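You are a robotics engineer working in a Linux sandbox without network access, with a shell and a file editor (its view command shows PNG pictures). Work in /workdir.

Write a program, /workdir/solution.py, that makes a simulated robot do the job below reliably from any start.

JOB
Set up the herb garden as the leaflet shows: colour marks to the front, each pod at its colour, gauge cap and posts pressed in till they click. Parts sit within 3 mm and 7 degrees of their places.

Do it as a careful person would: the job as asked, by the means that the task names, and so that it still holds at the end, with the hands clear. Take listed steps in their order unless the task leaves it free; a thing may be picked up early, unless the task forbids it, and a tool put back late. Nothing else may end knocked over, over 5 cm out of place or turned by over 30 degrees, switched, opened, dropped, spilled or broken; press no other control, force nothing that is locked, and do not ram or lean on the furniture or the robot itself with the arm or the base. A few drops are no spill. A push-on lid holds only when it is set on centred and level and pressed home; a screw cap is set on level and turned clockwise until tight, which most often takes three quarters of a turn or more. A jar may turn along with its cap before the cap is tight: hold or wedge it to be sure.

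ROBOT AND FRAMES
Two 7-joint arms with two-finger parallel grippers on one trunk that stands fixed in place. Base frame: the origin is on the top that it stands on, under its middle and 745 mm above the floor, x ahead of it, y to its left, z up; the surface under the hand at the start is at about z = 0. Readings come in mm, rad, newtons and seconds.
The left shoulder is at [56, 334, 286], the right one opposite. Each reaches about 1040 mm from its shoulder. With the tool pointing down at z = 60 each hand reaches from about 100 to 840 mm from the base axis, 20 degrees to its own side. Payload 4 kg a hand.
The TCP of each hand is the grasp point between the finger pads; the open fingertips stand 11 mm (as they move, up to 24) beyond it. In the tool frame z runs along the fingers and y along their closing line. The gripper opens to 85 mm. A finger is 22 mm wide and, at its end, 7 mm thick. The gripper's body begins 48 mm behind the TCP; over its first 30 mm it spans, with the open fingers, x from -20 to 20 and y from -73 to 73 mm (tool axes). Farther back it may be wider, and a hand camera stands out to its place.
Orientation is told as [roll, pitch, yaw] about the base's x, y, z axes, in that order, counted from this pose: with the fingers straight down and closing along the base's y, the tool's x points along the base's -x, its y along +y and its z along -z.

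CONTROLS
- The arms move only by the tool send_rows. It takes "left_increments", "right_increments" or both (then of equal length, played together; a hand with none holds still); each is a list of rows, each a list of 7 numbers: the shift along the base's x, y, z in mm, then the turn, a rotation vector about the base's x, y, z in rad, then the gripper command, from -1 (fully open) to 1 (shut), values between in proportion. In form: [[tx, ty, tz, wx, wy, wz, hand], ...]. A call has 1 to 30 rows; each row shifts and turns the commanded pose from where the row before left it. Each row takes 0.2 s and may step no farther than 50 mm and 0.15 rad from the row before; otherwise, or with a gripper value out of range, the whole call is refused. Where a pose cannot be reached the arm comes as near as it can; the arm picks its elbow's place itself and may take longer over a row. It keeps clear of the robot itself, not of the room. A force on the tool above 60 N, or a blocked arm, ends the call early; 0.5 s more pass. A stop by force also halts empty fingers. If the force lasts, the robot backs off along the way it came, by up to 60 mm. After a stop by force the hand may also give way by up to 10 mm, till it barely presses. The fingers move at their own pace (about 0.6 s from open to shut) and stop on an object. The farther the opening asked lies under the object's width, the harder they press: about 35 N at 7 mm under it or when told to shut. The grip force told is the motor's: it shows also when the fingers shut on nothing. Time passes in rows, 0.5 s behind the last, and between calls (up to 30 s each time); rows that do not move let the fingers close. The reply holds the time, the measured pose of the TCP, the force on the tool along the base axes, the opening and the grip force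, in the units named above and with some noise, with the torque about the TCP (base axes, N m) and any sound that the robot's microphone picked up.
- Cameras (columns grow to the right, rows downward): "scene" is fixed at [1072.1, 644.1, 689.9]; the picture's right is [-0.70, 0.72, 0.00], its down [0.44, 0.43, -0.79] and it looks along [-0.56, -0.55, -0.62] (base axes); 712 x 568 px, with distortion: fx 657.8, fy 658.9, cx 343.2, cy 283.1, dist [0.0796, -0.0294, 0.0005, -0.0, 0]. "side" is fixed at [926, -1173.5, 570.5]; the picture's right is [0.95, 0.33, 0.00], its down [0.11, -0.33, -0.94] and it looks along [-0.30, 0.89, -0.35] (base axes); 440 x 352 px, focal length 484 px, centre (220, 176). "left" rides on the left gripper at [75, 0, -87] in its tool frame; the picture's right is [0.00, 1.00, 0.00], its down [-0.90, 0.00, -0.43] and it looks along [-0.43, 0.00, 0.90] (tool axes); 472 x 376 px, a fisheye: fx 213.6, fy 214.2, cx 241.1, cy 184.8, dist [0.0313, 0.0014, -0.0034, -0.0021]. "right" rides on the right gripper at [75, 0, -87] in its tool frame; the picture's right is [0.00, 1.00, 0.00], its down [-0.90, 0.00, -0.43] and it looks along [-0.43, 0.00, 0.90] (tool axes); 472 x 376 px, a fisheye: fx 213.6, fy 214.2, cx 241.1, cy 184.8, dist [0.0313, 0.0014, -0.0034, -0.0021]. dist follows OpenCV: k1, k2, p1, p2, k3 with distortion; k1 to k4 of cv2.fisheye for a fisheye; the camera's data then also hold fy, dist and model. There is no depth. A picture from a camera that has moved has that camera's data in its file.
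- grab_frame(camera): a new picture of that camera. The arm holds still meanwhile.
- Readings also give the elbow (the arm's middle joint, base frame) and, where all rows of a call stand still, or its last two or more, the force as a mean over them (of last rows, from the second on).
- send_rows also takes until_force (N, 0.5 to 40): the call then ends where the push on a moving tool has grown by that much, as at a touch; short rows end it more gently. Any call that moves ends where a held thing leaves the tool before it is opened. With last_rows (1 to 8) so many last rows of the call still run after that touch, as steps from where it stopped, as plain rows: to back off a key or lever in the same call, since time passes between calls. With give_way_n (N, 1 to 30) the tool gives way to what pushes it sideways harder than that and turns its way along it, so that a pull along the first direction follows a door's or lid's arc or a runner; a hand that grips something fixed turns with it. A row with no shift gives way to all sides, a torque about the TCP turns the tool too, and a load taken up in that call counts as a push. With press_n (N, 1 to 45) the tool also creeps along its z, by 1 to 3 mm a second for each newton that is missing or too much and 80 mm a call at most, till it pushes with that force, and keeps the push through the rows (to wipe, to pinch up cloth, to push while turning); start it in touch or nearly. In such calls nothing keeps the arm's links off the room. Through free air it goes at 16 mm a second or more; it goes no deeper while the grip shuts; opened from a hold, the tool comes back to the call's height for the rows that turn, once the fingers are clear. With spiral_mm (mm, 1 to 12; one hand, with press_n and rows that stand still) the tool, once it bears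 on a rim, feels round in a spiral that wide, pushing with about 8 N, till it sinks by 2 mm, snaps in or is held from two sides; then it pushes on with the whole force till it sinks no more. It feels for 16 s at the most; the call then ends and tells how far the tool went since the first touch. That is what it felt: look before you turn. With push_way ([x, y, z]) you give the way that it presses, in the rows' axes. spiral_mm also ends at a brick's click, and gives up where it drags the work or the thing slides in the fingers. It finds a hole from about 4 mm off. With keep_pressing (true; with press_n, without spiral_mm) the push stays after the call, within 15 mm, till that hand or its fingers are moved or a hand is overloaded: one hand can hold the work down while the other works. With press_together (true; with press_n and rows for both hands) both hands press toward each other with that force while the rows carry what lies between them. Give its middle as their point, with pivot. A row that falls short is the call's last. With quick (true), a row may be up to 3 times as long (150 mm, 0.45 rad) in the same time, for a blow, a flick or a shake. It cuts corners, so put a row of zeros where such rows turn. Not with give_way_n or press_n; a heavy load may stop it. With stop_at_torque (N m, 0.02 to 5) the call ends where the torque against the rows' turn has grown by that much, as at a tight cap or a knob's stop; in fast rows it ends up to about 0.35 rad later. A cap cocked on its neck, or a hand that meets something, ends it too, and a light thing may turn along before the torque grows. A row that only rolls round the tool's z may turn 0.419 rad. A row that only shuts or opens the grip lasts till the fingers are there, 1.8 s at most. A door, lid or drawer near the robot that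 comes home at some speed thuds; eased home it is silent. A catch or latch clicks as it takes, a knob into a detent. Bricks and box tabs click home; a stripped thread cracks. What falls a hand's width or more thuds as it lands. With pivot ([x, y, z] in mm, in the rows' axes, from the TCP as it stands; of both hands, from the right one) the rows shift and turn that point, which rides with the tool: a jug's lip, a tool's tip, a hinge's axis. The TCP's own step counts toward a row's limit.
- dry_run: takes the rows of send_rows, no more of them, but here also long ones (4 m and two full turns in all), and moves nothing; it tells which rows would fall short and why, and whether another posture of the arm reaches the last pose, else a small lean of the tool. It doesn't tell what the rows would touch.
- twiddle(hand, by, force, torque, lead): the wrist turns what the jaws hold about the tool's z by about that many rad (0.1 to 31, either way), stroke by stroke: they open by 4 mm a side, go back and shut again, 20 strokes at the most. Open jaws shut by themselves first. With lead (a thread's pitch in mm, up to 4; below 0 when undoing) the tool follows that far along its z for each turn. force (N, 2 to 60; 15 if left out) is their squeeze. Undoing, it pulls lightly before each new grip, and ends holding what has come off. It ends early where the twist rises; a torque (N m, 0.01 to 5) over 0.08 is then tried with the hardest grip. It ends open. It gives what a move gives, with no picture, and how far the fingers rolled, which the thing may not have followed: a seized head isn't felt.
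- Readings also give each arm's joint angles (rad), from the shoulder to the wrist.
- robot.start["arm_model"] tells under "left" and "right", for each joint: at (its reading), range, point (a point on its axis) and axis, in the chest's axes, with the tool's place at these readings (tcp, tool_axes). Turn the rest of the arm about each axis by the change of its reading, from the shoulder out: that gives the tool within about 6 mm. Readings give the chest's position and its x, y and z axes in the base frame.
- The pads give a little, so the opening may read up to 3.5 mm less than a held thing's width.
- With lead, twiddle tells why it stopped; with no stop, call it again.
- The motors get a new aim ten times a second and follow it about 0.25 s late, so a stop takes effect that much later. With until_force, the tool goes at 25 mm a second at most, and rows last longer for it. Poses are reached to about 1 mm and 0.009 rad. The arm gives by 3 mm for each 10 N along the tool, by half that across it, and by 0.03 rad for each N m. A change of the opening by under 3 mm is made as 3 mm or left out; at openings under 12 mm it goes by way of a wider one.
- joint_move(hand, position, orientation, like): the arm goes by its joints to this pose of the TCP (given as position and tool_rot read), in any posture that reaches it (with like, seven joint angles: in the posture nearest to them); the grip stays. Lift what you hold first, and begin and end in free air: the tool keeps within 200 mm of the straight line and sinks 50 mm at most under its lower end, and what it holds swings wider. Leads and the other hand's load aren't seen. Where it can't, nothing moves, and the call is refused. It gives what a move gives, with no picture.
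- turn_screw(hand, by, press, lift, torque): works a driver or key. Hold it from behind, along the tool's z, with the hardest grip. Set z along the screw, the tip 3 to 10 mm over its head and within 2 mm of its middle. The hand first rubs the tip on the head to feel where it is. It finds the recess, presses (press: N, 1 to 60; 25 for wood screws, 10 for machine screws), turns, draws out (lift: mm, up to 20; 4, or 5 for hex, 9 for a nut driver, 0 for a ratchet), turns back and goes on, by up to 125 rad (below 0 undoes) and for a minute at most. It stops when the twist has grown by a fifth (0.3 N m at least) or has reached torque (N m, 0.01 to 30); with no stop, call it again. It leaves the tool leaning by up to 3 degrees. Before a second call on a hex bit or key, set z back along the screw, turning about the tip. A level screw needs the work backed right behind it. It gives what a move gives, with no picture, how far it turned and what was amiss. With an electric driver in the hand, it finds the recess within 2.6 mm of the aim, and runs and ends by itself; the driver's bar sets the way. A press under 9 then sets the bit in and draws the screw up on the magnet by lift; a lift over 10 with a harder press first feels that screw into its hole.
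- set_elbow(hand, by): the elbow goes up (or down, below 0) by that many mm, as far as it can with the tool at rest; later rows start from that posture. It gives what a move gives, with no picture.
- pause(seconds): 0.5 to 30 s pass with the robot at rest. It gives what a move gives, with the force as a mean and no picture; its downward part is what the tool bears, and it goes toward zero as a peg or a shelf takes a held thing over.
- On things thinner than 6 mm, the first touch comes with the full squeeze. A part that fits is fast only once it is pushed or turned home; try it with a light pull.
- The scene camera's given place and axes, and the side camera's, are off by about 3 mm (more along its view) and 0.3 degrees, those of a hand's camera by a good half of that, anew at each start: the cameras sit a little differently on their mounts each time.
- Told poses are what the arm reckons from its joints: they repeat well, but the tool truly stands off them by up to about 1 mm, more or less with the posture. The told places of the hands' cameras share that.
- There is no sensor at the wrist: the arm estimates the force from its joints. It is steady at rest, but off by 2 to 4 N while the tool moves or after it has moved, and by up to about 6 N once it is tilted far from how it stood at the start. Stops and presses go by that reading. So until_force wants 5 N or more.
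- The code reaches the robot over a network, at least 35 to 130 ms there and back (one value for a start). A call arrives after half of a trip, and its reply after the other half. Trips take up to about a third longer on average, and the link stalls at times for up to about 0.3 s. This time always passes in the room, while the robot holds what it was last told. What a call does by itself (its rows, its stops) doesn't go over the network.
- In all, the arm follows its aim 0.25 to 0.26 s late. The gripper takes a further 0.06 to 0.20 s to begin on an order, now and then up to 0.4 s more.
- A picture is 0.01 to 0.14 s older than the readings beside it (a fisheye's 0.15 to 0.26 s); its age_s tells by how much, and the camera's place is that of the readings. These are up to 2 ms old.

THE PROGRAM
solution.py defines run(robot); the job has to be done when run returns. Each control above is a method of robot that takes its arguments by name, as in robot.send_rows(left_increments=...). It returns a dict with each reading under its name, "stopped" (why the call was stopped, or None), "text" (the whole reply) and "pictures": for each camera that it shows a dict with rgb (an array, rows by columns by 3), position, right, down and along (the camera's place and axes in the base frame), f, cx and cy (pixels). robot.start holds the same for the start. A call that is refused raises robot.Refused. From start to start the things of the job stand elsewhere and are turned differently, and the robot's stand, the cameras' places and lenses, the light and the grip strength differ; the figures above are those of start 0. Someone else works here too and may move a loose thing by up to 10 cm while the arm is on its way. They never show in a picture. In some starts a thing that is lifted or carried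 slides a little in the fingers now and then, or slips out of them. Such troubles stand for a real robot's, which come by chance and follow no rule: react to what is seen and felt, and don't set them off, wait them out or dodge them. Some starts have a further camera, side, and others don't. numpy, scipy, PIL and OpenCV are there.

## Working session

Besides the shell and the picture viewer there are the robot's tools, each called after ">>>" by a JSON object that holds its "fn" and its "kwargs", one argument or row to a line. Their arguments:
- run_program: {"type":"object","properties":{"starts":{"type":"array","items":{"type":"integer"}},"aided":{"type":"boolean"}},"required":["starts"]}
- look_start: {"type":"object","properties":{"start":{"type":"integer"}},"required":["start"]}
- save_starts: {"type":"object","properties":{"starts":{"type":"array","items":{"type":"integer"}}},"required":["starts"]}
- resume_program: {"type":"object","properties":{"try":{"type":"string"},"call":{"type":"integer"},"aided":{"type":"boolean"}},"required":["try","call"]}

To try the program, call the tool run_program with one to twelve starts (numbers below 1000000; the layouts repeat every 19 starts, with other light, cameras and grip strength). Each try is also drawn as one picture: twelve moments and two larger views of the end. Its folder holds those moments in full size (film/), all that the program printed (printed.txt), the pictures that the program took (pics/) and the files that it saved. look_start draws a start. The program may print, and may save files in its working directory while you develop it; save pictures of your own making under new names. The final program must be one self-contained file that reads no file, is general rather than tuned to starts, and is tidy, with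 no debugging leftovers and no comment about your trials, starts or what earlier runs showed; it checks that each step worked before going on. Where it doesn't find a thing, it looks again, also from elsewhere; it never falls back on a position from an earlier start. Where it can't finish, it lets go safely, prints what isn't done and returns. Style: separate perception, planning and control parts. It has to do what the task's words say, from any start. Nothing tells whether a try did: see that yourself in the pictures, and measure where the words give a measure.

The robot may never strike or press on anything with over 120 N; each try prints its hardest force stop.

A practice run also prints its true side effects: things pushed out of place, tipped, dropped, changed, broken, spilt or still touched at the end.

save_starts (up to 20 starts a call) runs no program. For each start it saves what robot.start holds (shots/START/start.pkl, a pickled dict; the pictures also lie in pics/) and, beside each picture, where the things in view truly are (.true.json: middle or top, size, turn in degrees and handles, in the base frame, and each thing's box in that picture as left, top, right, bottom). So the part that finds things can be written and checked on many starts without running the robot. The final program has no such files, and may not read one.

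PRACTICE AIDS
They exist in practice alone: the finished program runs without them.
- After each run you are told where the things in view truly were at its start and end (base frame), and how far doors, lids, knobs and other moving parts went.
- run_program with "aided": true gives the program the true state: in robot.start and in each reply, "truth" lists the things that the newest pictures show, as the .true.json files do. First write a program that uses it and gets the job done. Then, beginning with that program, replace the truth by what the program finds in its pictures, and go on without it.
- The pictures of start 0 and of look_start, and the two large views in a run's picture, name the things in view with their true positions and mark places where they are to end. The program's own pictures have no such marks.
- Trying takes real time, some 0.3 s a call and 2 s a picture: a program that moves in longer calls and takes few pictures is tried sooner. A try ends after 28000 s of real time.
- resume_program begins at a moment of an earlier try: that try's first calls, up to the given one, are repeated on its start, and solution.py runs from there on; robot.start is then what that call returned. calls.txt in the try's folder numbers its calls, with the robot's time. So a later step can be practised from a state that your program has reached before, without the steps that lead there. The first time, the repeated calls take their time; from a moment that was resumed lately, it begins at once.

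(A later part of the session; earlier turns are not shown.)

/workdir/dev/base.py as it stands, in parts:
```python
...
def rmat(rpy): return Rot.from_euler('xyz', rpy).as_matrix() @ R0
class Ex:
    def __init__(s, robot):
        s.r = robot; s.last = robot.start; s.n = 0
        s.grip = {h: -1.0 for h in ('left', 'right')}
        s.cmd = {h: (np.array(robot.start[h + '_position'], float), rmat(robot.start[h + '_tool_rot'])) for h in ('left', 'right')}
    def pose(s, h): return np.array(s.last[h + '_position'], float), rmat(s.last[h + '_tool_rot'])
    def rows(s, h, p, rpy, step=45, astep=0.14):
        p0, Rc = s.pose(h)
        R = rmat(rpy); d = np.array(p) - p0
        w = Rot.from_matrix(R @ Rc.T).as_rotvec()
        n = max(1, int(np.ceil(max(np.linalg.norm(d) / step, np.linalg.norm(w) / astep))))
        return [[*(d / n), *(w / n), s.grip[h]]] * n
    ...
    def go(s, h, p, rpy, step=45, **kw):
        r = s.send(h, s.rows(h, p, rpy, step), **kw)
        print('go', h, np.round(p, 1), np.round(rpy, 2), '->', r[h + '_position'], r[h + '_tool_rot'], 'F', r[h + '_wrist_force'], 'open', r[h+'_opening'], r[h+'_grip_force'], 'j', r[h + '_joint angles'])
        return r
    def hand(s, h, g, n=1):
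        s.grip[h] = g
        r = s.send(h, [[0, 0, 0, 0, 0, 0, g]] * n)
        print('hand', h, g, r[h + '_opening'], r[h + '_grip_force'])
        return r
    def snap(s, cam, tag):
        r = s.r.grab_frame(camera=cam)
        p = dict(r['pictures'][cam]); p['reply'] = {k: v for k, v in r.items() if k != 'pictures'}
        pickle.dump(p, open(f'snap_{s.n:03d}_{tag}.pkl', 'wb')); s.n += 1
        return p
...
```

```bash
cd /workdir; cat > dev/mont.py <<'EOF'
import sys, pickle, glob, cv2, numpy as np
# usage: mont.py rundir out scale cols idx... 
d, out, sc, cols = sys.argv[1], sys.argv[2], float(sys.argv[3]), int(sys.argv[4])
ims = []
for i in sys.argv[5:]:
    f = glob.glob(f'{d}/snap_{int(i):03d}_*.pkl')[0]
    p = pickle.load(open(f, 'rb'))
    im = p['rgb'][..., ::-1]
    if im.shape[0] != 376: im = cv2.resize(im, (472, 376), interpolation=cv2.INTER_AREA)
    im = cv2.resize(im, None, fx=sc, fy=sc, interpolation=cv2.INTER_CUBIC)
    cv2.putText(im, f.split('snap_')[1][:-4], (5, 18), 0, 0.6, (0, 255, 255), 2)
    ims.append(im)
while len(ims) % cols: ims.append(ims[0] * 0)
cv2.imwrite(out, np.vstack([np.hstack(ims[i:i + cols]) for i in range(0, len(ims), cols)]))
EOF
python3 dev/mont.py runs/003_start0 tmp/a.png 1.5 2 1 2 4 5;python3 dev/mont.py runs/003_start0 tmp/b.png 1.5 2 7 8 10 11; python3 dev/mont.py runs/003_start0 tmp/c.png 2 2 14 15; python3 dev/mont.py runs/003_start0 tmp/d.png 1.5 2 17 19 21 25; grep "go right" runs/003_start0/printed.txt | cut -c1-200
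```

```text
go right [ 500 -363  200] [0 0 0] -> [500.9, -362.3, 200.2] [0.002, -0.002, -0.002] F [0.5, 0.4, -0.4] open 85.2 0.0 j [-0.321, 0.449, -0.351, 1.677, 0.171, 1.045, 3.056]
go right [ 520 -363  110] [ 0.    0.   -1.57] -> [519.4, -364.4, 109.9] [0.0, 0.001, -1.569] F [0.1, 0.6, -0.1] open 85.2 0.1 j [-0.084, 0.588, -0.009, 1.744, 0.003, 0.812, 1.646]
go right [ 520 -330   70] [ 0.    0.   -1.57] -> [519.6, -329.7, 70.6] [-0.002, 0.0, -1.569] F [0.0, -0.2, 0.6] open 85.2 0.2 j [0.009, 0.654, 0.017, 1.782, -0.016, 0.707, 1.588]
go right [ 600 -330   90] [ 0.    0.   -1.57] -> [600.7, -330.1, 89.9] [-0.003, 0.002, -1.569] F [1.1, 0.0, 1.1] open 85.2 0.0 j [0.002, 0.764, 0.01, 1.454, -0.01, 0.925, 1.585]
go right [ 660 -363  110] [ 0.    0.   -1.57] -> [659.3, -363.2, 109.6] [0.0, 0.002, -1.571] F [0.6, 0.0, -0.9] open 85.2 0.0 j [-0.056, 0.862, 0.005, 1.173, -0.007, 1.107, 1.634]
go right [ 530 -246  130] [ 0.    0.   -1.57] -> [530.6, -246.1, 130.2] [0.002, 0.0, -1.571] F [0.4, -0.4, 0.1] open 85.2 0.0 j [0.183, 0.585, 0.014, 1.663, -0.01, 0.892, 1.407]
go right [532  -9 200] [ 0.    0.   -1.57] -> [532.2, -8.5, 199.4] [0.002, -0.004, -1.571] F [-0.4, 0.1, 0.8] open 85.2 0.2 j [0.607, 0.703, 0.019, 1.182, -0.009, 1.255, 0.981]
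go right [532  -9 120] [ 0.    0.   -1.31] -> [532.0, -9.3, 120.2] [0.005, -0.002, -1.311] F [1.7, 0.3, -0.3] open 85.2 0.0 j [0.569, 0.782, -0.052, 1.306, 0.047, 1.051, 1.203]
go right [640  20 110] [ 0.    0.   -1.31] -> [638.7, 20.2, 110.0] [-0.007, 0.0, -1.309] F [0.4, 0.3, 0.2] open 85.2 0.1 j [0.525, 1.08, -0.054, 0.7, 0.047, 1.368, 1.272]
go right [640  20 110] [ 0.    0.   -2.88] -> [639.8, 20.1, 110.3] [0.0, -0.002, -2.878] F [1.1, -1.1, 0.2] open 85.2 0.1 j [0.604, 1.077, 0.209, 0.71, -0.188, 1.368, -0.202]
go right [532  -9 120] [ 0.    0.   -2.88] -> [533.6, -9.4, 119.9] [0.0, 0.0, -2.878] F [0.8, 0.2, 1.0] open 85.2 0.1 j [0.717, 0.791, 0.237, 1.302, -0.192, 1.073, -0.194]
go right [532  -9 120] [ 0.    0.   -4.45] -> [532.3, -8.8, 119.4] [0.002, -0.002, 1.824] F [-0.3, -0.2, -0.3] open 85.2 0.1 j [0.918, 0.845, 0.634, 1.314, -0.51, 1.145, -1.555]
go right [532  -9 300] [ 0.    0.   -3.14] -> [532.5, -9.2, 301.1] [0.0, 0.01, -3.133] F [-0.2, -0.8, 0.3] open 85.2 0.0 j [0.757, 0.656, 0.354, 0.965, -0.208, 1.543, -0.459]
go right [400  -9 230] [ 0.   -0.5  -3.14] -> [399.8, -9.3, 230.2] [0.003, -0.508, 3.14] F [0.4, 0.0, -0.2] open 85.2 0.1 j [0.707, 0.752, 0.267, 1.131, -0.405, 1.74, -0.443]
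go right [ 400 -109  230] [ 0.   -0.5  -3.14] -> [399.6, -107.9, 228.9] [0.004, -0.497, -3.14] F [-0.4, 0.3, -0.9] open 85.2 0.1 j [0.59, 0.634, 0.284, 1.36, -0.314, 1.653, -0.264]
go right [400  80 230] [ 0.   -0.5  -3.14] -> [398.7, 80.8, 229.6] [0.002, -0.497, -3.14] F [-0.4, 0.7, -1.1] open 85.2 0.1 j [0.785, 0.89, 0.232, 0.845, -0.468, 1.833, -0.625]
go right [ 532 -209  300] [ 0.    0.   -3.14] -> [534.3, -209.7, 301.2] [-0.009, -0.002, -3.138] F [-0.1, 1.5, 0.1] open 85.2 0.1 j [0.48, 0.45, 0.389, 1.318, -0.178, 1.407, -0.094]
```

View /workdir/tmp/a.png

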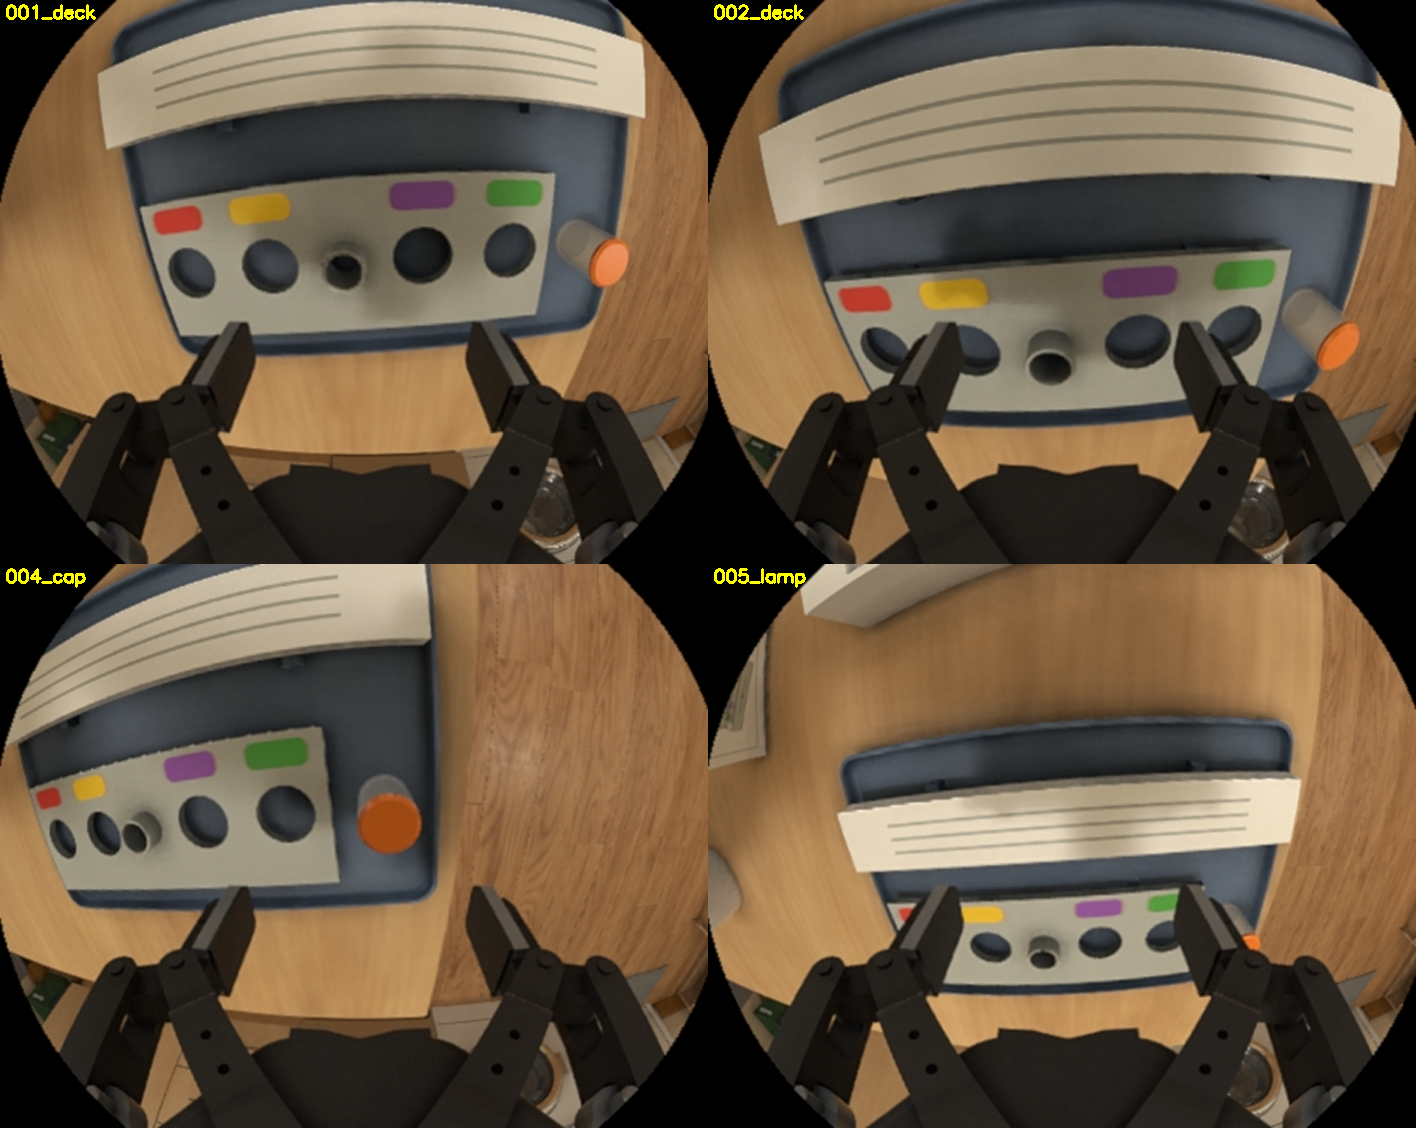

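View /workdir/tmp/b.png

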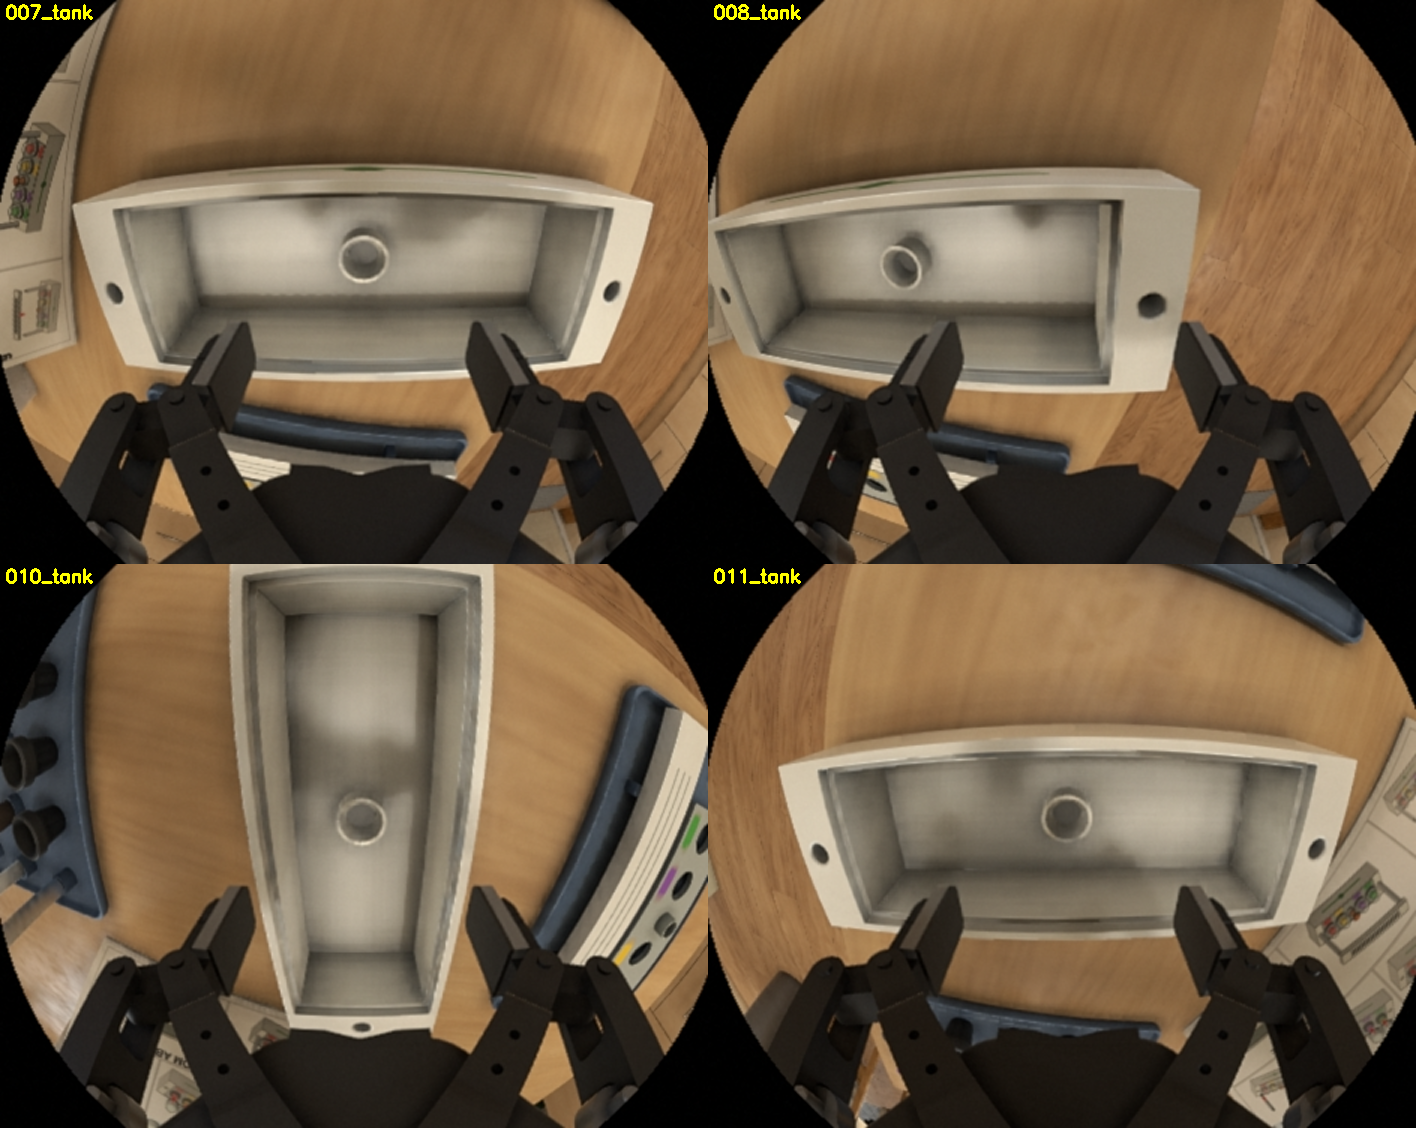

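View /workdir/tmp/c.png

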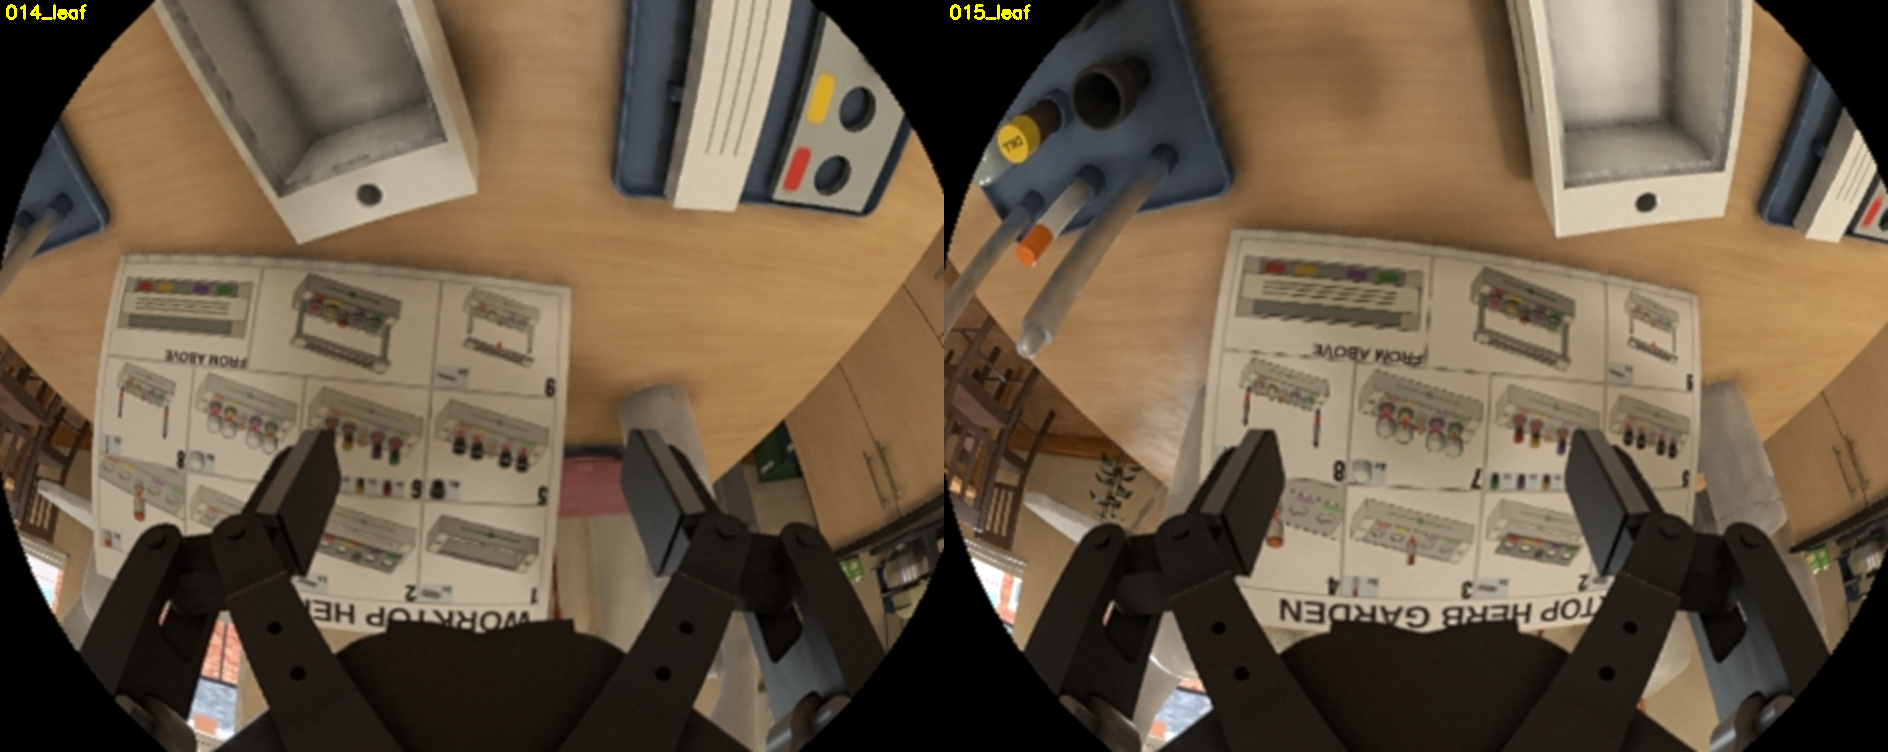

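View /workdir/tmp/d.png

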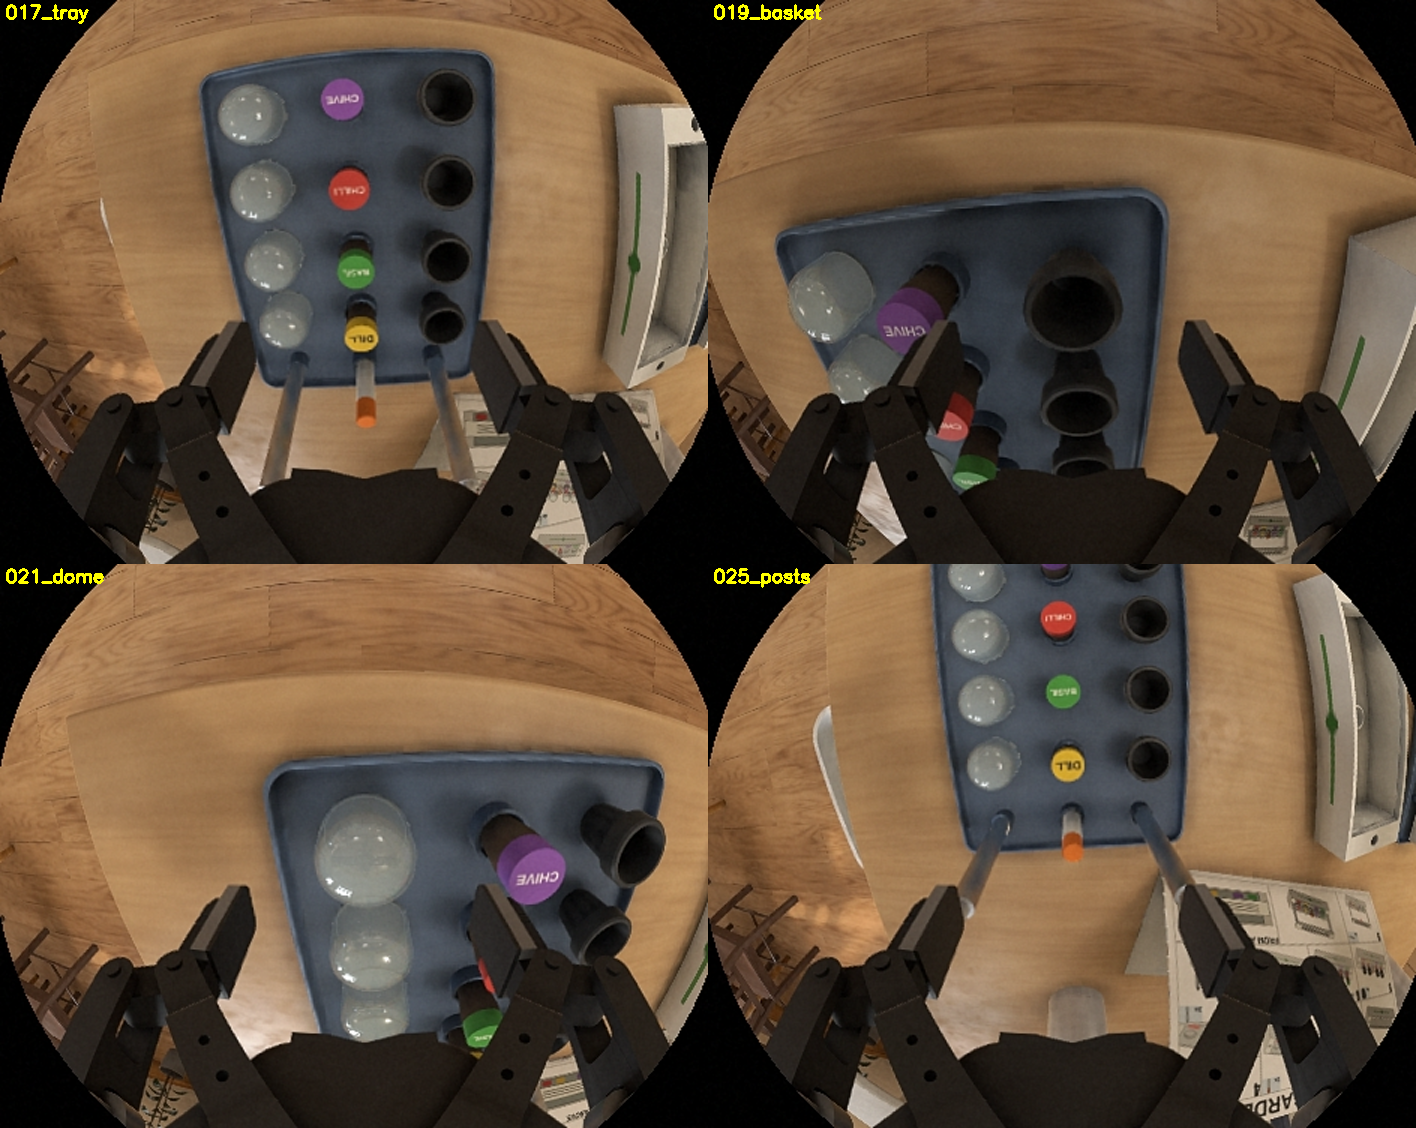

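```bash
cd /workdir; cat > dev/cam.py <<'EOF'
import numpy as np, cv2, pickle, glob
class Cam:
    def __init__(s, p):
        s.rgb = p['rgb']; s.c = np.array(p['position'], float)
        s.R = np.array([p['right'], p['down'], p['along']], float)
        u, _, vt = np.linalg.svd(s.R); s.R = u @ vt
        s.f = np.array([p['f'], p.get('fy', p['f'])]); s.pp = np.array([p['cx'], p['cy']])
        s.k = np.array(p.get('dist', np.zeros(5)), float); s.fish = p.get('model') == 'fisheye'
        s.reply = p.get('reply')
    def proj(s, P):
        q = (np.asarray(P, float) - s.c) @ s.R.T
        if s.fish:
            r = np.hypot(q[..., 0], q[..., 1]) + 1e-9; t = np.arctan2(r, q[..., 2]); t2 = t * t
            d = t * (1 + t2 * (s.k[0] + t2 * (s.k[1] + t2 * (s.k[2] + t2 * s.k[3])))) / r
            return q[..., :2] * d[..., None] * s.f + s.pp
        x, y = q[..., 0] / q[..., 2], q[..., 1] / q[..., 2]; r2 = x * x + y * y; k = s.k
        g = 1 + r2 * (k[0] + r2 * (k[1] + r2 * k[4]))
        return np.stack([x * g + 2 * k[2] * x * y + k[3] * (r2 + 2 * x * x), y * g + k[2] * (r2 + 2 * y * y) + 2 * k[3] * x * y], -1) * s.f + s.pp
    def ray(s, uv):
        m = (np.asarray(uv, float) - s.pp) / s.f
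        if s.fish:
            d = np.linalg.norm(m, axis=-1) + 1e-9; t = d.copy()
            for _ in range(10):
                t2 = t * t; t = d / (1 + t2 * (s.k[0] + t2 * (s.k[1] + t2 * (s.k[2] + t2 * s.k[3]))))
            q = np.concatenate([m * (np.sin(t) / d)[..., None], np.cos(t)[..., None]], -1)
        else:
            x = m.copy()
            for _ in range(10):
                r2 = (x * x).sum(-1, keepdims=True); x = m / (1 + r2 * (s.k[0] + r2 * s.k[1]))
            q = np.concatenate([x, np.ones(x.shape[:-1] + (1,))], -1); q /= np.linalg.norm(q, axis=-1, keepdims=True)
        return q @ s.R
    def hit(s, uv, z):
        d = s.ray(uv); return s.c + d * ((z - s.c[2]) / d[..., 2])[..., None]
    def plane(s, o, ex, ey, xr, yr, ppm):
        xs = np.arange(xr[0], xr[1], 1 / ppm); ys = np.arange(yr[1], yr[0], -1 / ppm)
        P = np.array(o) + xs[None, :, None] * np.array(ex) + ys[:, None, None] * np.array(ey)
        uv = s.proj(P).astype(np.float32)
        return cv2.remap(s.rgb, uv[..., 0], uv[..., 1], cv2.INTER_CUBIC)
def load(run, i):
    return Cam(pickle.load(open(glob.glob(f'/workdir/runs/{run}*/snap_{i:03d}_*.pkl')[0], 'rb')))
def ruled(c, o, ex, ey, xr, yr, ppm, step=10, gamma=1):
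    im = c.plane(o, ex, ey, xr, yr, ppm)[..., ::-1].copy()
    if gamma != 1: im = (255 * (im / 255.) ** gamma).astype(np.uint8)
    ov = im.copy()
    for x in np.arange(np.ceil(xr[0] / step) * step, xr[1], step):
        u = int(round((x - xr[0]) * ppm)); cv2.line(ov, (u, 0), (u, im.shape[0]), (255, 255, 0), 1)
        if x % (2 * step) == 0: cv2.putText(im, str(int(x)), (u + 1, 11), 0, 0.4, (0, 0, 255), 1); cv2.putText(ov, str(int(x)), (u + 1, 11), 0, 0.4, (0, 0, 255), 1)
    for y in np.arange(np.ceil(yr[0] / step) * step, yr[1], step):
        v = int(round((yr[1] - y) * ppm)); cv2.line(ov, (0, v), (im.shape[1], v), (255, 255, 0), 1)
        cv2.putText(im, str(int(y)), (0, v - 1), 0, 0.4, (0, 0, 255), 1); cv2.putText(ov, str(int(y)), (0, v - 1), 0, 0.4, (0, 0, 255), 1)
    return cv2.addWeighted(im, 0.72, ov, 0.28, 0)
def top(c, o, yaw, xr, yr, ppm, **k):
    a = np.radians(yaw); return ruled(c, o, [np.cos(a), np.sin(a), 0], [-np.sin(a), np.cos(a), 0], xr, yr, ppm, **k)
def front(c, xy, xr, zr, ppm, **k):
    d = np.array(xy) - c.c[:2]; d /= np.linalg.norm(d)
    return ruled(c, [*xy, 0], [d[1], -d[0], 0], [0, 0, 1], xr, zr, ppm, **k)
EOF
cat > tmp/t.py <<'EOF'
import sys; sys.path.insert(0,'/workdir/dev')
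from cam import *
a=top(load('003',1),[510,-363,18],-176,(-175,175),(-60,60),4)
b=top(load('003',7),[532,-9,70],-165,(-175,175),(-65,65),4)
cv2.imwrite('tmp/a.png',np.vstack([a,b]))
EOF
python3 tmp/t.py
```

```text
(no output)
```

View /workdir/tmp/a.png

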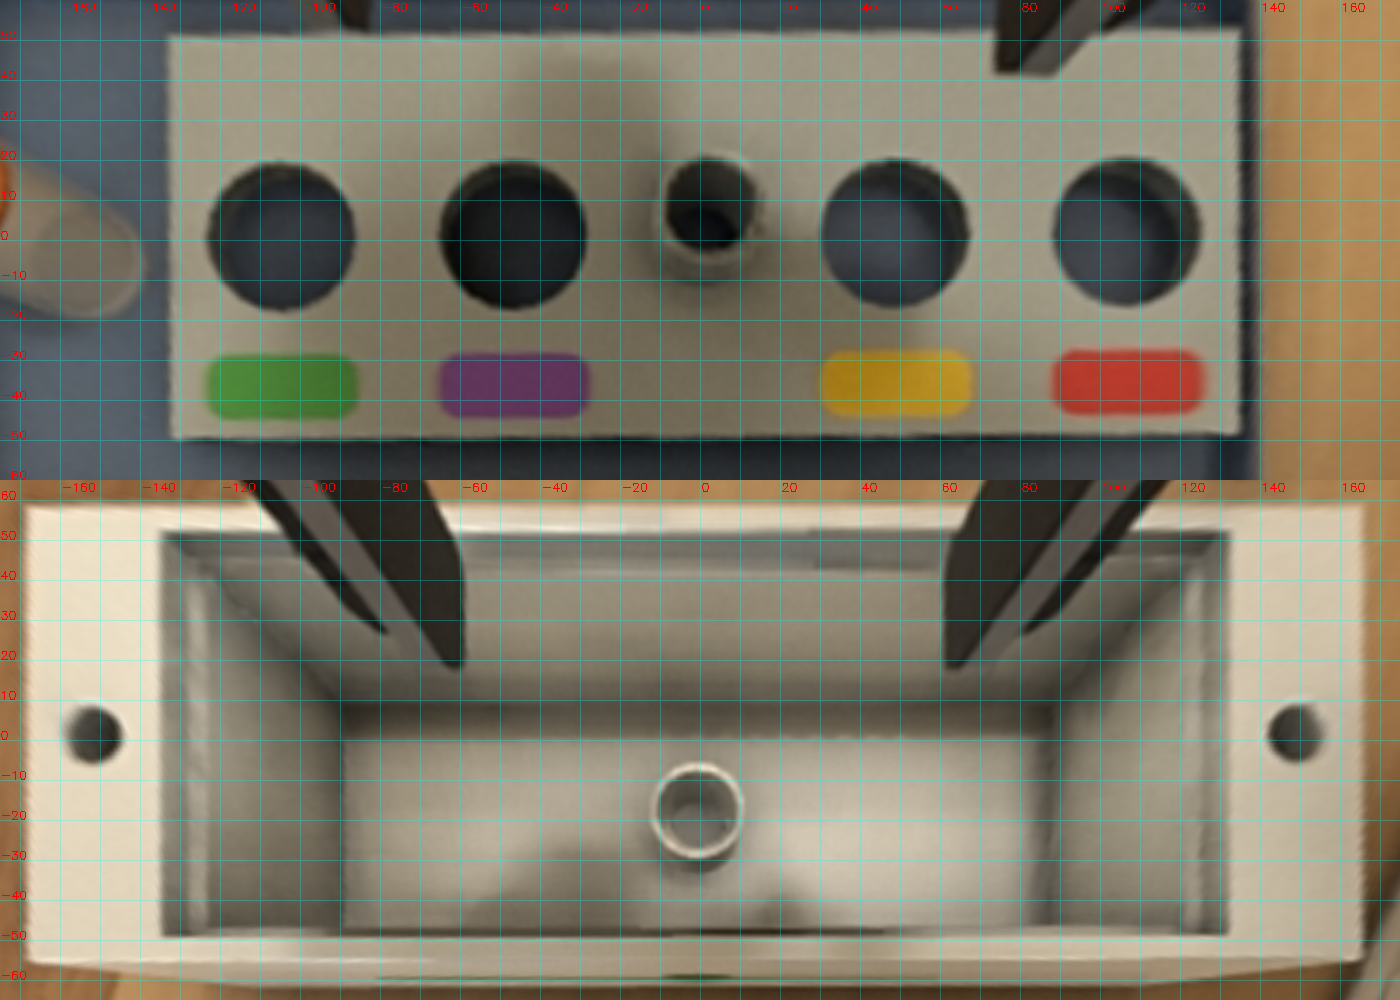

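```bash
cd /workdir; cat > tmp/t.py <<'EOF'
import sys; sys.path.insert(0,'/workdir/dev')
from cam import *
c=load('003',15); s=pickle.load(open('shots/0/start.pkl','rb')); sc=Cam(s['pictures']['scene'])
ims=[front(c,(395.6,264.1),(-30,30),(-10,220),4),front(sc,(395.6,264.1),(-30,30),(-10,220),4),front(sc,(386.4,413.9),(-30,30),(-10,220),4),front(sc,(391,339),(-30,30),(-10,220),4)]
c=load('003',1)
ims.append(top(load('003',18),[550,345,4],93.4,(-30,30),(-115,115),4))
cv2.imwrite('tmp/a.png',np.hstack(ims[:4]))
def tri(cs,uvs):
    A=np.zeros((3,3));b=np.zeros(3)
    for c,uv in zip(cs,uvs):
        d=c.ray(np.array(uv,float));M=np.eye(3)-np.outer(d,d);A+=M;b+=M@c.c
    return np.linalg.solve(A,b)
print('cap',tri([load('003',1),load('003',4)],[(609/1.5,262/1.5),(389/1.5,(823-564)/1.5)]))
print('post',tri([sc,load('003',15)],[(488,242),((1030-944)/2,350/2)]))
for uv in [(393,54),(576,131),(472,315),(331,198),(557,265)]: print(uv, sc.hit(np.array(uv,float),0))
c=load('003',14);c2=load('003',15)
print(tri([c,c2],[(122/2,256/2),((1232-944)/2,231/2)]),tri([c,c2],[(569/2,289/2),((1697-944)/2,296/2)]))
print(tri([sc,c],[(393,54),(551/2,630/2)]),tri([sc,c2],[(576,131),((1195-944)/2,620/2)]))
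EOF
python3 tmp/t.py
```

```text
cap [ 673.56100923 -350.43584307   47.32007095]
post [397.62726557 263.51443595 178.60497058]
(393, 54) [-467.37990237 -649.75965721    0.        ]
(576, 131) [-365.19276929   12.83987801    0.        ]
(472, 315) [355.49701277 232.00977444   0.        ]
(331, 198) [ 256.43968262 -187.58171797    0.        ]
(557, 265) [141.82239311 258.71161858   0.        ]
[320.98497892 236.9773482   -0.73610601] [ 254.9101659  -185.10976475   -1.17438395]
[ 107.081329   -168.23932462  259.26964429] [189.33723563 255.37248084 269.23757142]
```

View /workdir/tmp/a.png

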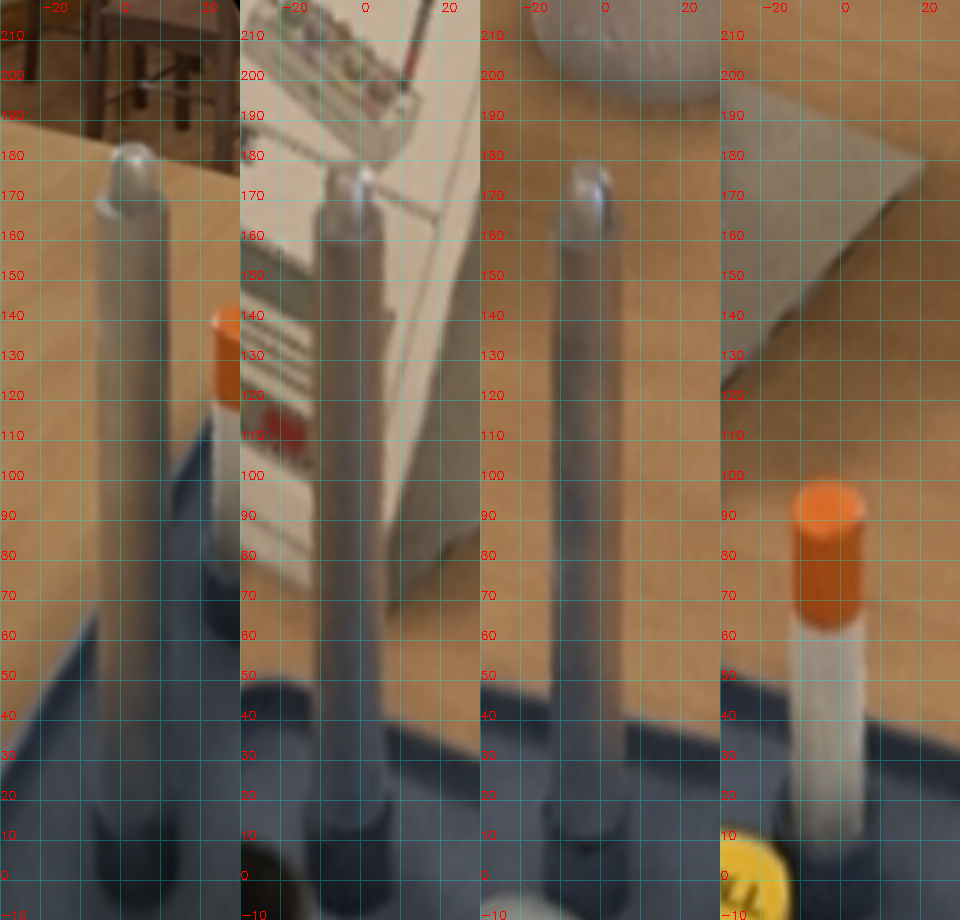

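```bash
cd /workdir; cat > dev/ex2.py <<'EOF'
def G(w): return 1 - 2 * w / 85.0
def run(robot):
    e = Ex(robot); H = np.pi / 2
    e.go('right', [520, -100, 300], [0, 0, -H])
    e.go('right', [520, -100, 250], [0, H, -H])
    e.go('left', [520, 120, 330], [0, 0, H])
    e.go('left', [520, 120, 250], [0, 0, H]); e.snap('right', 'grip_x'); e.snap('scene', 'grip')
    e.go('left', [520, 120, 250], [0, 0, 2 * H]); e.snap('right', 'grip_y')
    e.hand('left', 0); e.snap('left', 'half')
    e.hand('left', 1); e.snap('left', 'shut')
    e.go('left', [520, 120, 250], [0, 0, 3 * H]); e.snap('right', 'grip_shut')
    e.hand('left', G(40)); e.snap('right', 'grip_40')
    e.go('left', [520, 120, 330], [0, 0, 2 * H])
    def show(name, xy, z, w, yaw, lift):
        e.grip['left'] = G(w + 14)
        e.go('left', [*xy, 300], [0, 0, yaw]); e.go('left', [*xy, z + 40], [0, 0, yaw]); e.go('left', [*xy, z], [0, 0, yaw], step=15)
        e.hand('left', G(w - 3)); e.hand('left', G(w - 3), 2)
        e.go('left', [*xy, z + 40], [0, 0, yaw], step=15); e.go('left', [*xy, 330], [0, 0, yaw]); e.snap('left', name + '_held')
        e.go('left', [520, 30, lift], [0, 0, H]); e.snap('right', name)
        e.go('left', [520, 30, lift + 70], [0, 0, H]); r = e.snap('right', name)
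        print([t for t in r['reply']['truth'] if t['centre'][2] > 150])
        e.go('left', [*xy, 330], [0, 0, yaw]); e.go('left', [*xy, z + 40], [0, 0, yaw])
        r = e.go('left', [*xy, z], [0, 0, yaw], step=15, until_force=8); print(r['text'][:100])
        e.hand('left', G(w + 14)); e.go('left', [*xy, 300], [0, 0, yaw])
    show('basket', (651.4, 279), 58, 43, 2 * H, 360)
    show('pod', (647, 353), 68, 29, 2 * H, 360)
    show('dome', (643, 428), 36, 49, 2 * H, 360)
    show('post', (395.6, 264.1), 165, 18, 2.8, 450)
    show('float', (391, 339), 105, 18, 2 * H, 400)
    e.go('right', [520, -250, 300], [0, 0, -H])
    e.grip['left'] = -1
    e.go('left', [520, 150, 300], [0, 0, H]); e.go('left', [520, 100, 250], [0, H, H])
    def show2(name, xy, z, w, yaw, lift, yaw2):
        e.grip['right'] = G(w + 14)
        e.go('right', [*xy, 300], [0, 0, yaw]); e.go('right', [*xy, z + 40], [0, 0, yaw]); e.go('right', [*xy, z], [0, 0, yaw], step=15)
        e.hand('right', G(w - 8)); e.hand('right', G(w - 8), 2)
        e.go('right', [*xy, z + 40], [0, 0, yaw], step=15); e.go('right', [*xy, 330], [0, 0, yaw]); e.snap('right', name + '_held')
        e.go('right', [520, -30, lift], [0, 0, yaw2]); e.snap('left', name)
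        e.go('right', [520, -30, lift + 50], [0, 0, yaw2]); r = e.snap('left', name)
        print([t for t in r['reply']['truth'] if t['centre'][2] > 150])
        if name == 'lamp':
            e.go('right', [400, -30, lift + 50], [0, 0, yaw2]); r = e.snap('left', name)
            e.go('right', [400, -30, lift + 30], [0, -0.7, yaw2 ]) if 0 else 0
            e.go('left', [520, 100, 250], [0, H + 0.5, H]); e.snap('left', name)
            e.go('left', [520, 100, 250], [0, H, H])
        e.go('right', [*xy, 330], [0, 0, yaw]); e.go('right', [*xy, z + 40], [0, 0, yaw])
        r = e.go('right', [*xy, z], [0, 0, yaw], step=15, until_force=8); print(r['text'][:100])
        e.hand('right', G(w + 14)); e.go('right', [*xy, 300], [0, 0, yaw])
    show2('cap', (673, -351), 55, 30, -2 * H + 0.07, 350, -H)
    show2('deck', (510, -363), 46, 26, -H + 0.07, 350, -H)
    show2('lamp', (529, -246), 41, 48, -2 * H + 0.07, 350, -2 * H)
EOF
python3 - <<'EOF'
s=open('/workdir/dev/base.py').read()
s=s.replace("p0, Rc = s.pose(h)\n","p0, Rc = s.pose(h)\n        s.target = (np.array(p, float), rmat(rpy))\n")
s=s.replace("print('go', h, np.round(p, 1), np.round(rpy, 2), '->', r[h + '_position'], r[h + '_tool_rot'],","q, Q = s.pose(h)\n        print('go', h, np.round(p, 1), np.round(rpy, 2), 'err', np.round(q - p, 1), np.round(Rot.from_matrix(Q @ rmat(rpy).T).as_rotvec() * 1000),")
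s=s.replace(", 'j', r[h + '_joint angles'])",")")
open('/workdir/dev/base.py','w').write(s)
EOF
cat dev/base.py dev/ex2.py > solution.py
```

```text
(no output)
```

>>> {"fn": "run_program", "kwargs": {
  "starts": [0],
  "aided": true
}}

```text
start 0: the program ran to its end; ended at 244 s after 161 calls; force stops 0; side effects: none; picture: runs/004_start0/film.png
truly, at the start (base frame, mm): herb garden tank middle [532.0, -9.0, 35.0], turned -165.0 degrees; planting deck middle [510.0, -363.0, 24.0], turned -176.0 degrees; level float middle [391.0, 339.0, 51.0], turned 93.0 degrees; pod basket middle [651.0, 279.0, 27.0], turned 93.0 degrees; basil pod middle [519.0, 346.0, 31.0], turned 93.0 degrees; pod dome middle [643.0, 428.0, 26.0], turned 93.0 degrees; pod basket middle [588.0, 275.0, 27.0], turned 93.0 degrees; chive pod middle [647.0, 353.0, 31.0], turned 93.0 degrees; pod dome middle [579.0, 425.0, 26.0], turned 93.0 degrees; pod basket middle [524.0, 271.0, 27.0], turned 93.0 degrees; dill pod middle [455.0, 342.0, 31.0], turned 93.0 degrees; pod dome middle [515.0, 421.0, 26.0], turned 93.0 degrees; pod basket middle [460.0, 267.0, 27.0], turned 93.0 degrees; chilli pod middle [583.0, 350.0, 31.0], turned 93.0 degrees; pod dome middle [451.0, 417.0, 26.0], turned 93.0 degrees; grow lamp middle [529.0, -246.0, 28.0], turned -176.0 degrees
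truly, at the end (base frame, mm): herb garden tank middle [532.0, -9.0, 35.0], turned -165.0 degrees; planting deck middle [510.0, -362.0, 24.0], turned -175.0 degrees; level float middle [390.0, 338.0, 51.0], turned 93.0 degrees; pod basket middle [652.0, 281.0, 27.0], turned 94.0 degrees; basil pod middle [519.0, 346.0, 31.0], turned 93.0 degrees; pod dome middle [642.0, 429.0, 26.0], turned 93.0 degrees; pod basket middle [588.0, 275.0, 27.0], turned 93.0 degrees; chive pod middle [647.0, 353.0, 31.0], turned 94.0 degrees; pod dome middle [579.0, 425.0, 26.0], turned 93.0 degrees; pod basket middle [524.0, 271.0, 27.0], turned 93.0 degrees; dill pod middle [455.0, 342.0, 31.0], turned 93.0 degrees; pod dome middle [515.0, 421.0, 26.0], turned 93.0 degrees; pod basket middle [460.0, 267.0, 27.0], turned 93.0 degrees; chilli pod middle [583.0, 350.0, 31.0], turned 93.0 degrees; pod dome middle [451.0, 417.0, 26.0], turned 93.0 degrees; grow lamp middle [529.0, -245.0, 28.0], turned -176.0 degrees
0.  -1.5] err [0.1 0.5 0.6] [ 0.  0. -4.] F [0.2, -0.2, -1.2] open 26.0 33.8
go right [ 510 -363   86] [ 0.   0.  -1.5] err [ 0.5 -0.7 -0.5] [ 0. -2.  5.] F [0.9, 0.1, -0.6] open 26.0 34.0
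go right [ 510 -363   46] [ 0.   0.  -1.5] err [-0.5  0.7  0.9] [ 0. -3.  4.] F [1.3, 0.1, 2.5] open 26.0 33.8
time_s: 211.3
left_position: [519.7, 100.4, 249.8]
left_tool_rot: [2.862, 1.571, -1.846]
left_wrist_
hand right 0.05882352941176472 40.0 0.0
go right [ 510 -363  300] [ 0.   0.  -1.5] err [-0.4  0.1  0.6] [-0.  2. -3.] F [0.7, 0.2, -1.2] open 40.0 0.0
go right [ 529 -246  300] [ 0.    0.   -3.07] err [ 0.  -0.9 -0.6] [-2.  2. -3.] F [-0.2, -0.8, -0.3] open 62.0 0.1
go right [ 529 -246   81] [ 0.    0.   -3.07] err [-0.5  0.  -0.4] [-2.  2. -0.] F [-0.1, 0.0, 0.1] open 62.4 0.1
go right [ 529 -246   41] [ 0.    0.   -3.07] err [ 0.3 -0.2  0.6] [ 3. -5.  2.] F [0.9, -1.5, 0.2] open 62.0 0.2
hand right 0.05882352941176472 48.0 34.7
hand right 0.05882352941176472 48.0 34.3
go right [ 529 -246   81] [ 0.    0.   -3.07] err [ 0.6  0.9 -0.6] [-2. -0.  9.] F [-0.1, -0.6, -2.1] open 48.0 34.3
go right [ 529 -246  330] [ 0.    0.   -3.07] err [-0.4 -0.8  0.3] [-5.  3. -2.] F [1.6, 0.2, -2.3] open 48.0 34.1
go right [520 -30 350] [ 0.    0.   -3.14] err [ 0.9 -0.7  0. ] [2. 0. 1.] F [0.5, -0.3, -0.8] open 48.0 34.4
go right [520 -30 400] [ 0.    0.   -3.14] err [-0.2  1.1  0. ] [2. 0. 3.] F [1.0, 0.0, -2.4] open 48.0 33.9
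[{'name': 'grow lamp', 'centre': [519.0, -28.0, 386.0], 'size': [324.0, 48.0, 20.0], 'yaw': -180.0, 'tilt': 1, 'foot_top_z': [375.0, 398.0]}]
go right [400 -30 400] [ 0.    0.   -3.14] err [-1.  -0.5 -0.4] [2. 0. 3.] F [0.9, -1.2, -1.4] open 48.0 34.2
go left [520 100 250] [0.   2.07 1.57] err [ 0.4 -0.6  0. ] [-3. -1. -0.] F [-7.6, -0.7, 8.7] open 85.2 0.1
go left [520 100 250] [0.   1.57 1.57] err [-0.3  0.2  0.1] [-1.  8.  3.] F [-4.9, -0.8, 7.1] open 85.2 0.1
go right [ 529 -246  330] [ 0.    0.   -3.07] err [ 0.9 -0.6  0.6] [-2. -4. -5.] F [0.6, -0.3, -1.0] open 48.0 35.1
go right [ 529 -246   81] [ 0.    0.   -3.07] err [-0.3  0.6 -0.1] [-2.  2. -0.] F [-1.2, -0.5, -1.7] open 48.0 34.4
go right [ 529 -246   41] [ 0.    0.   -3.07] err [-0.3  0.3  0.9] [ 0. -4.  2.] F [0.9, 0.4, 0.4] open 48.0 34.3
time_s: 240.2
left_position: [520.2, 100.4, 250.3]
left_tool_rot: [2.035, 1.566, -2.676]
left_wrist_
hand right -0.45882352941176463 62.4 0.0
go right [ 529 -246  300] [ 0.    0.   -3.07] err [ 0.3 -0.3 -0.8] [-4. -0. -7.] F [0.5, -0.6, 0.0] open 62.4 0.0
```

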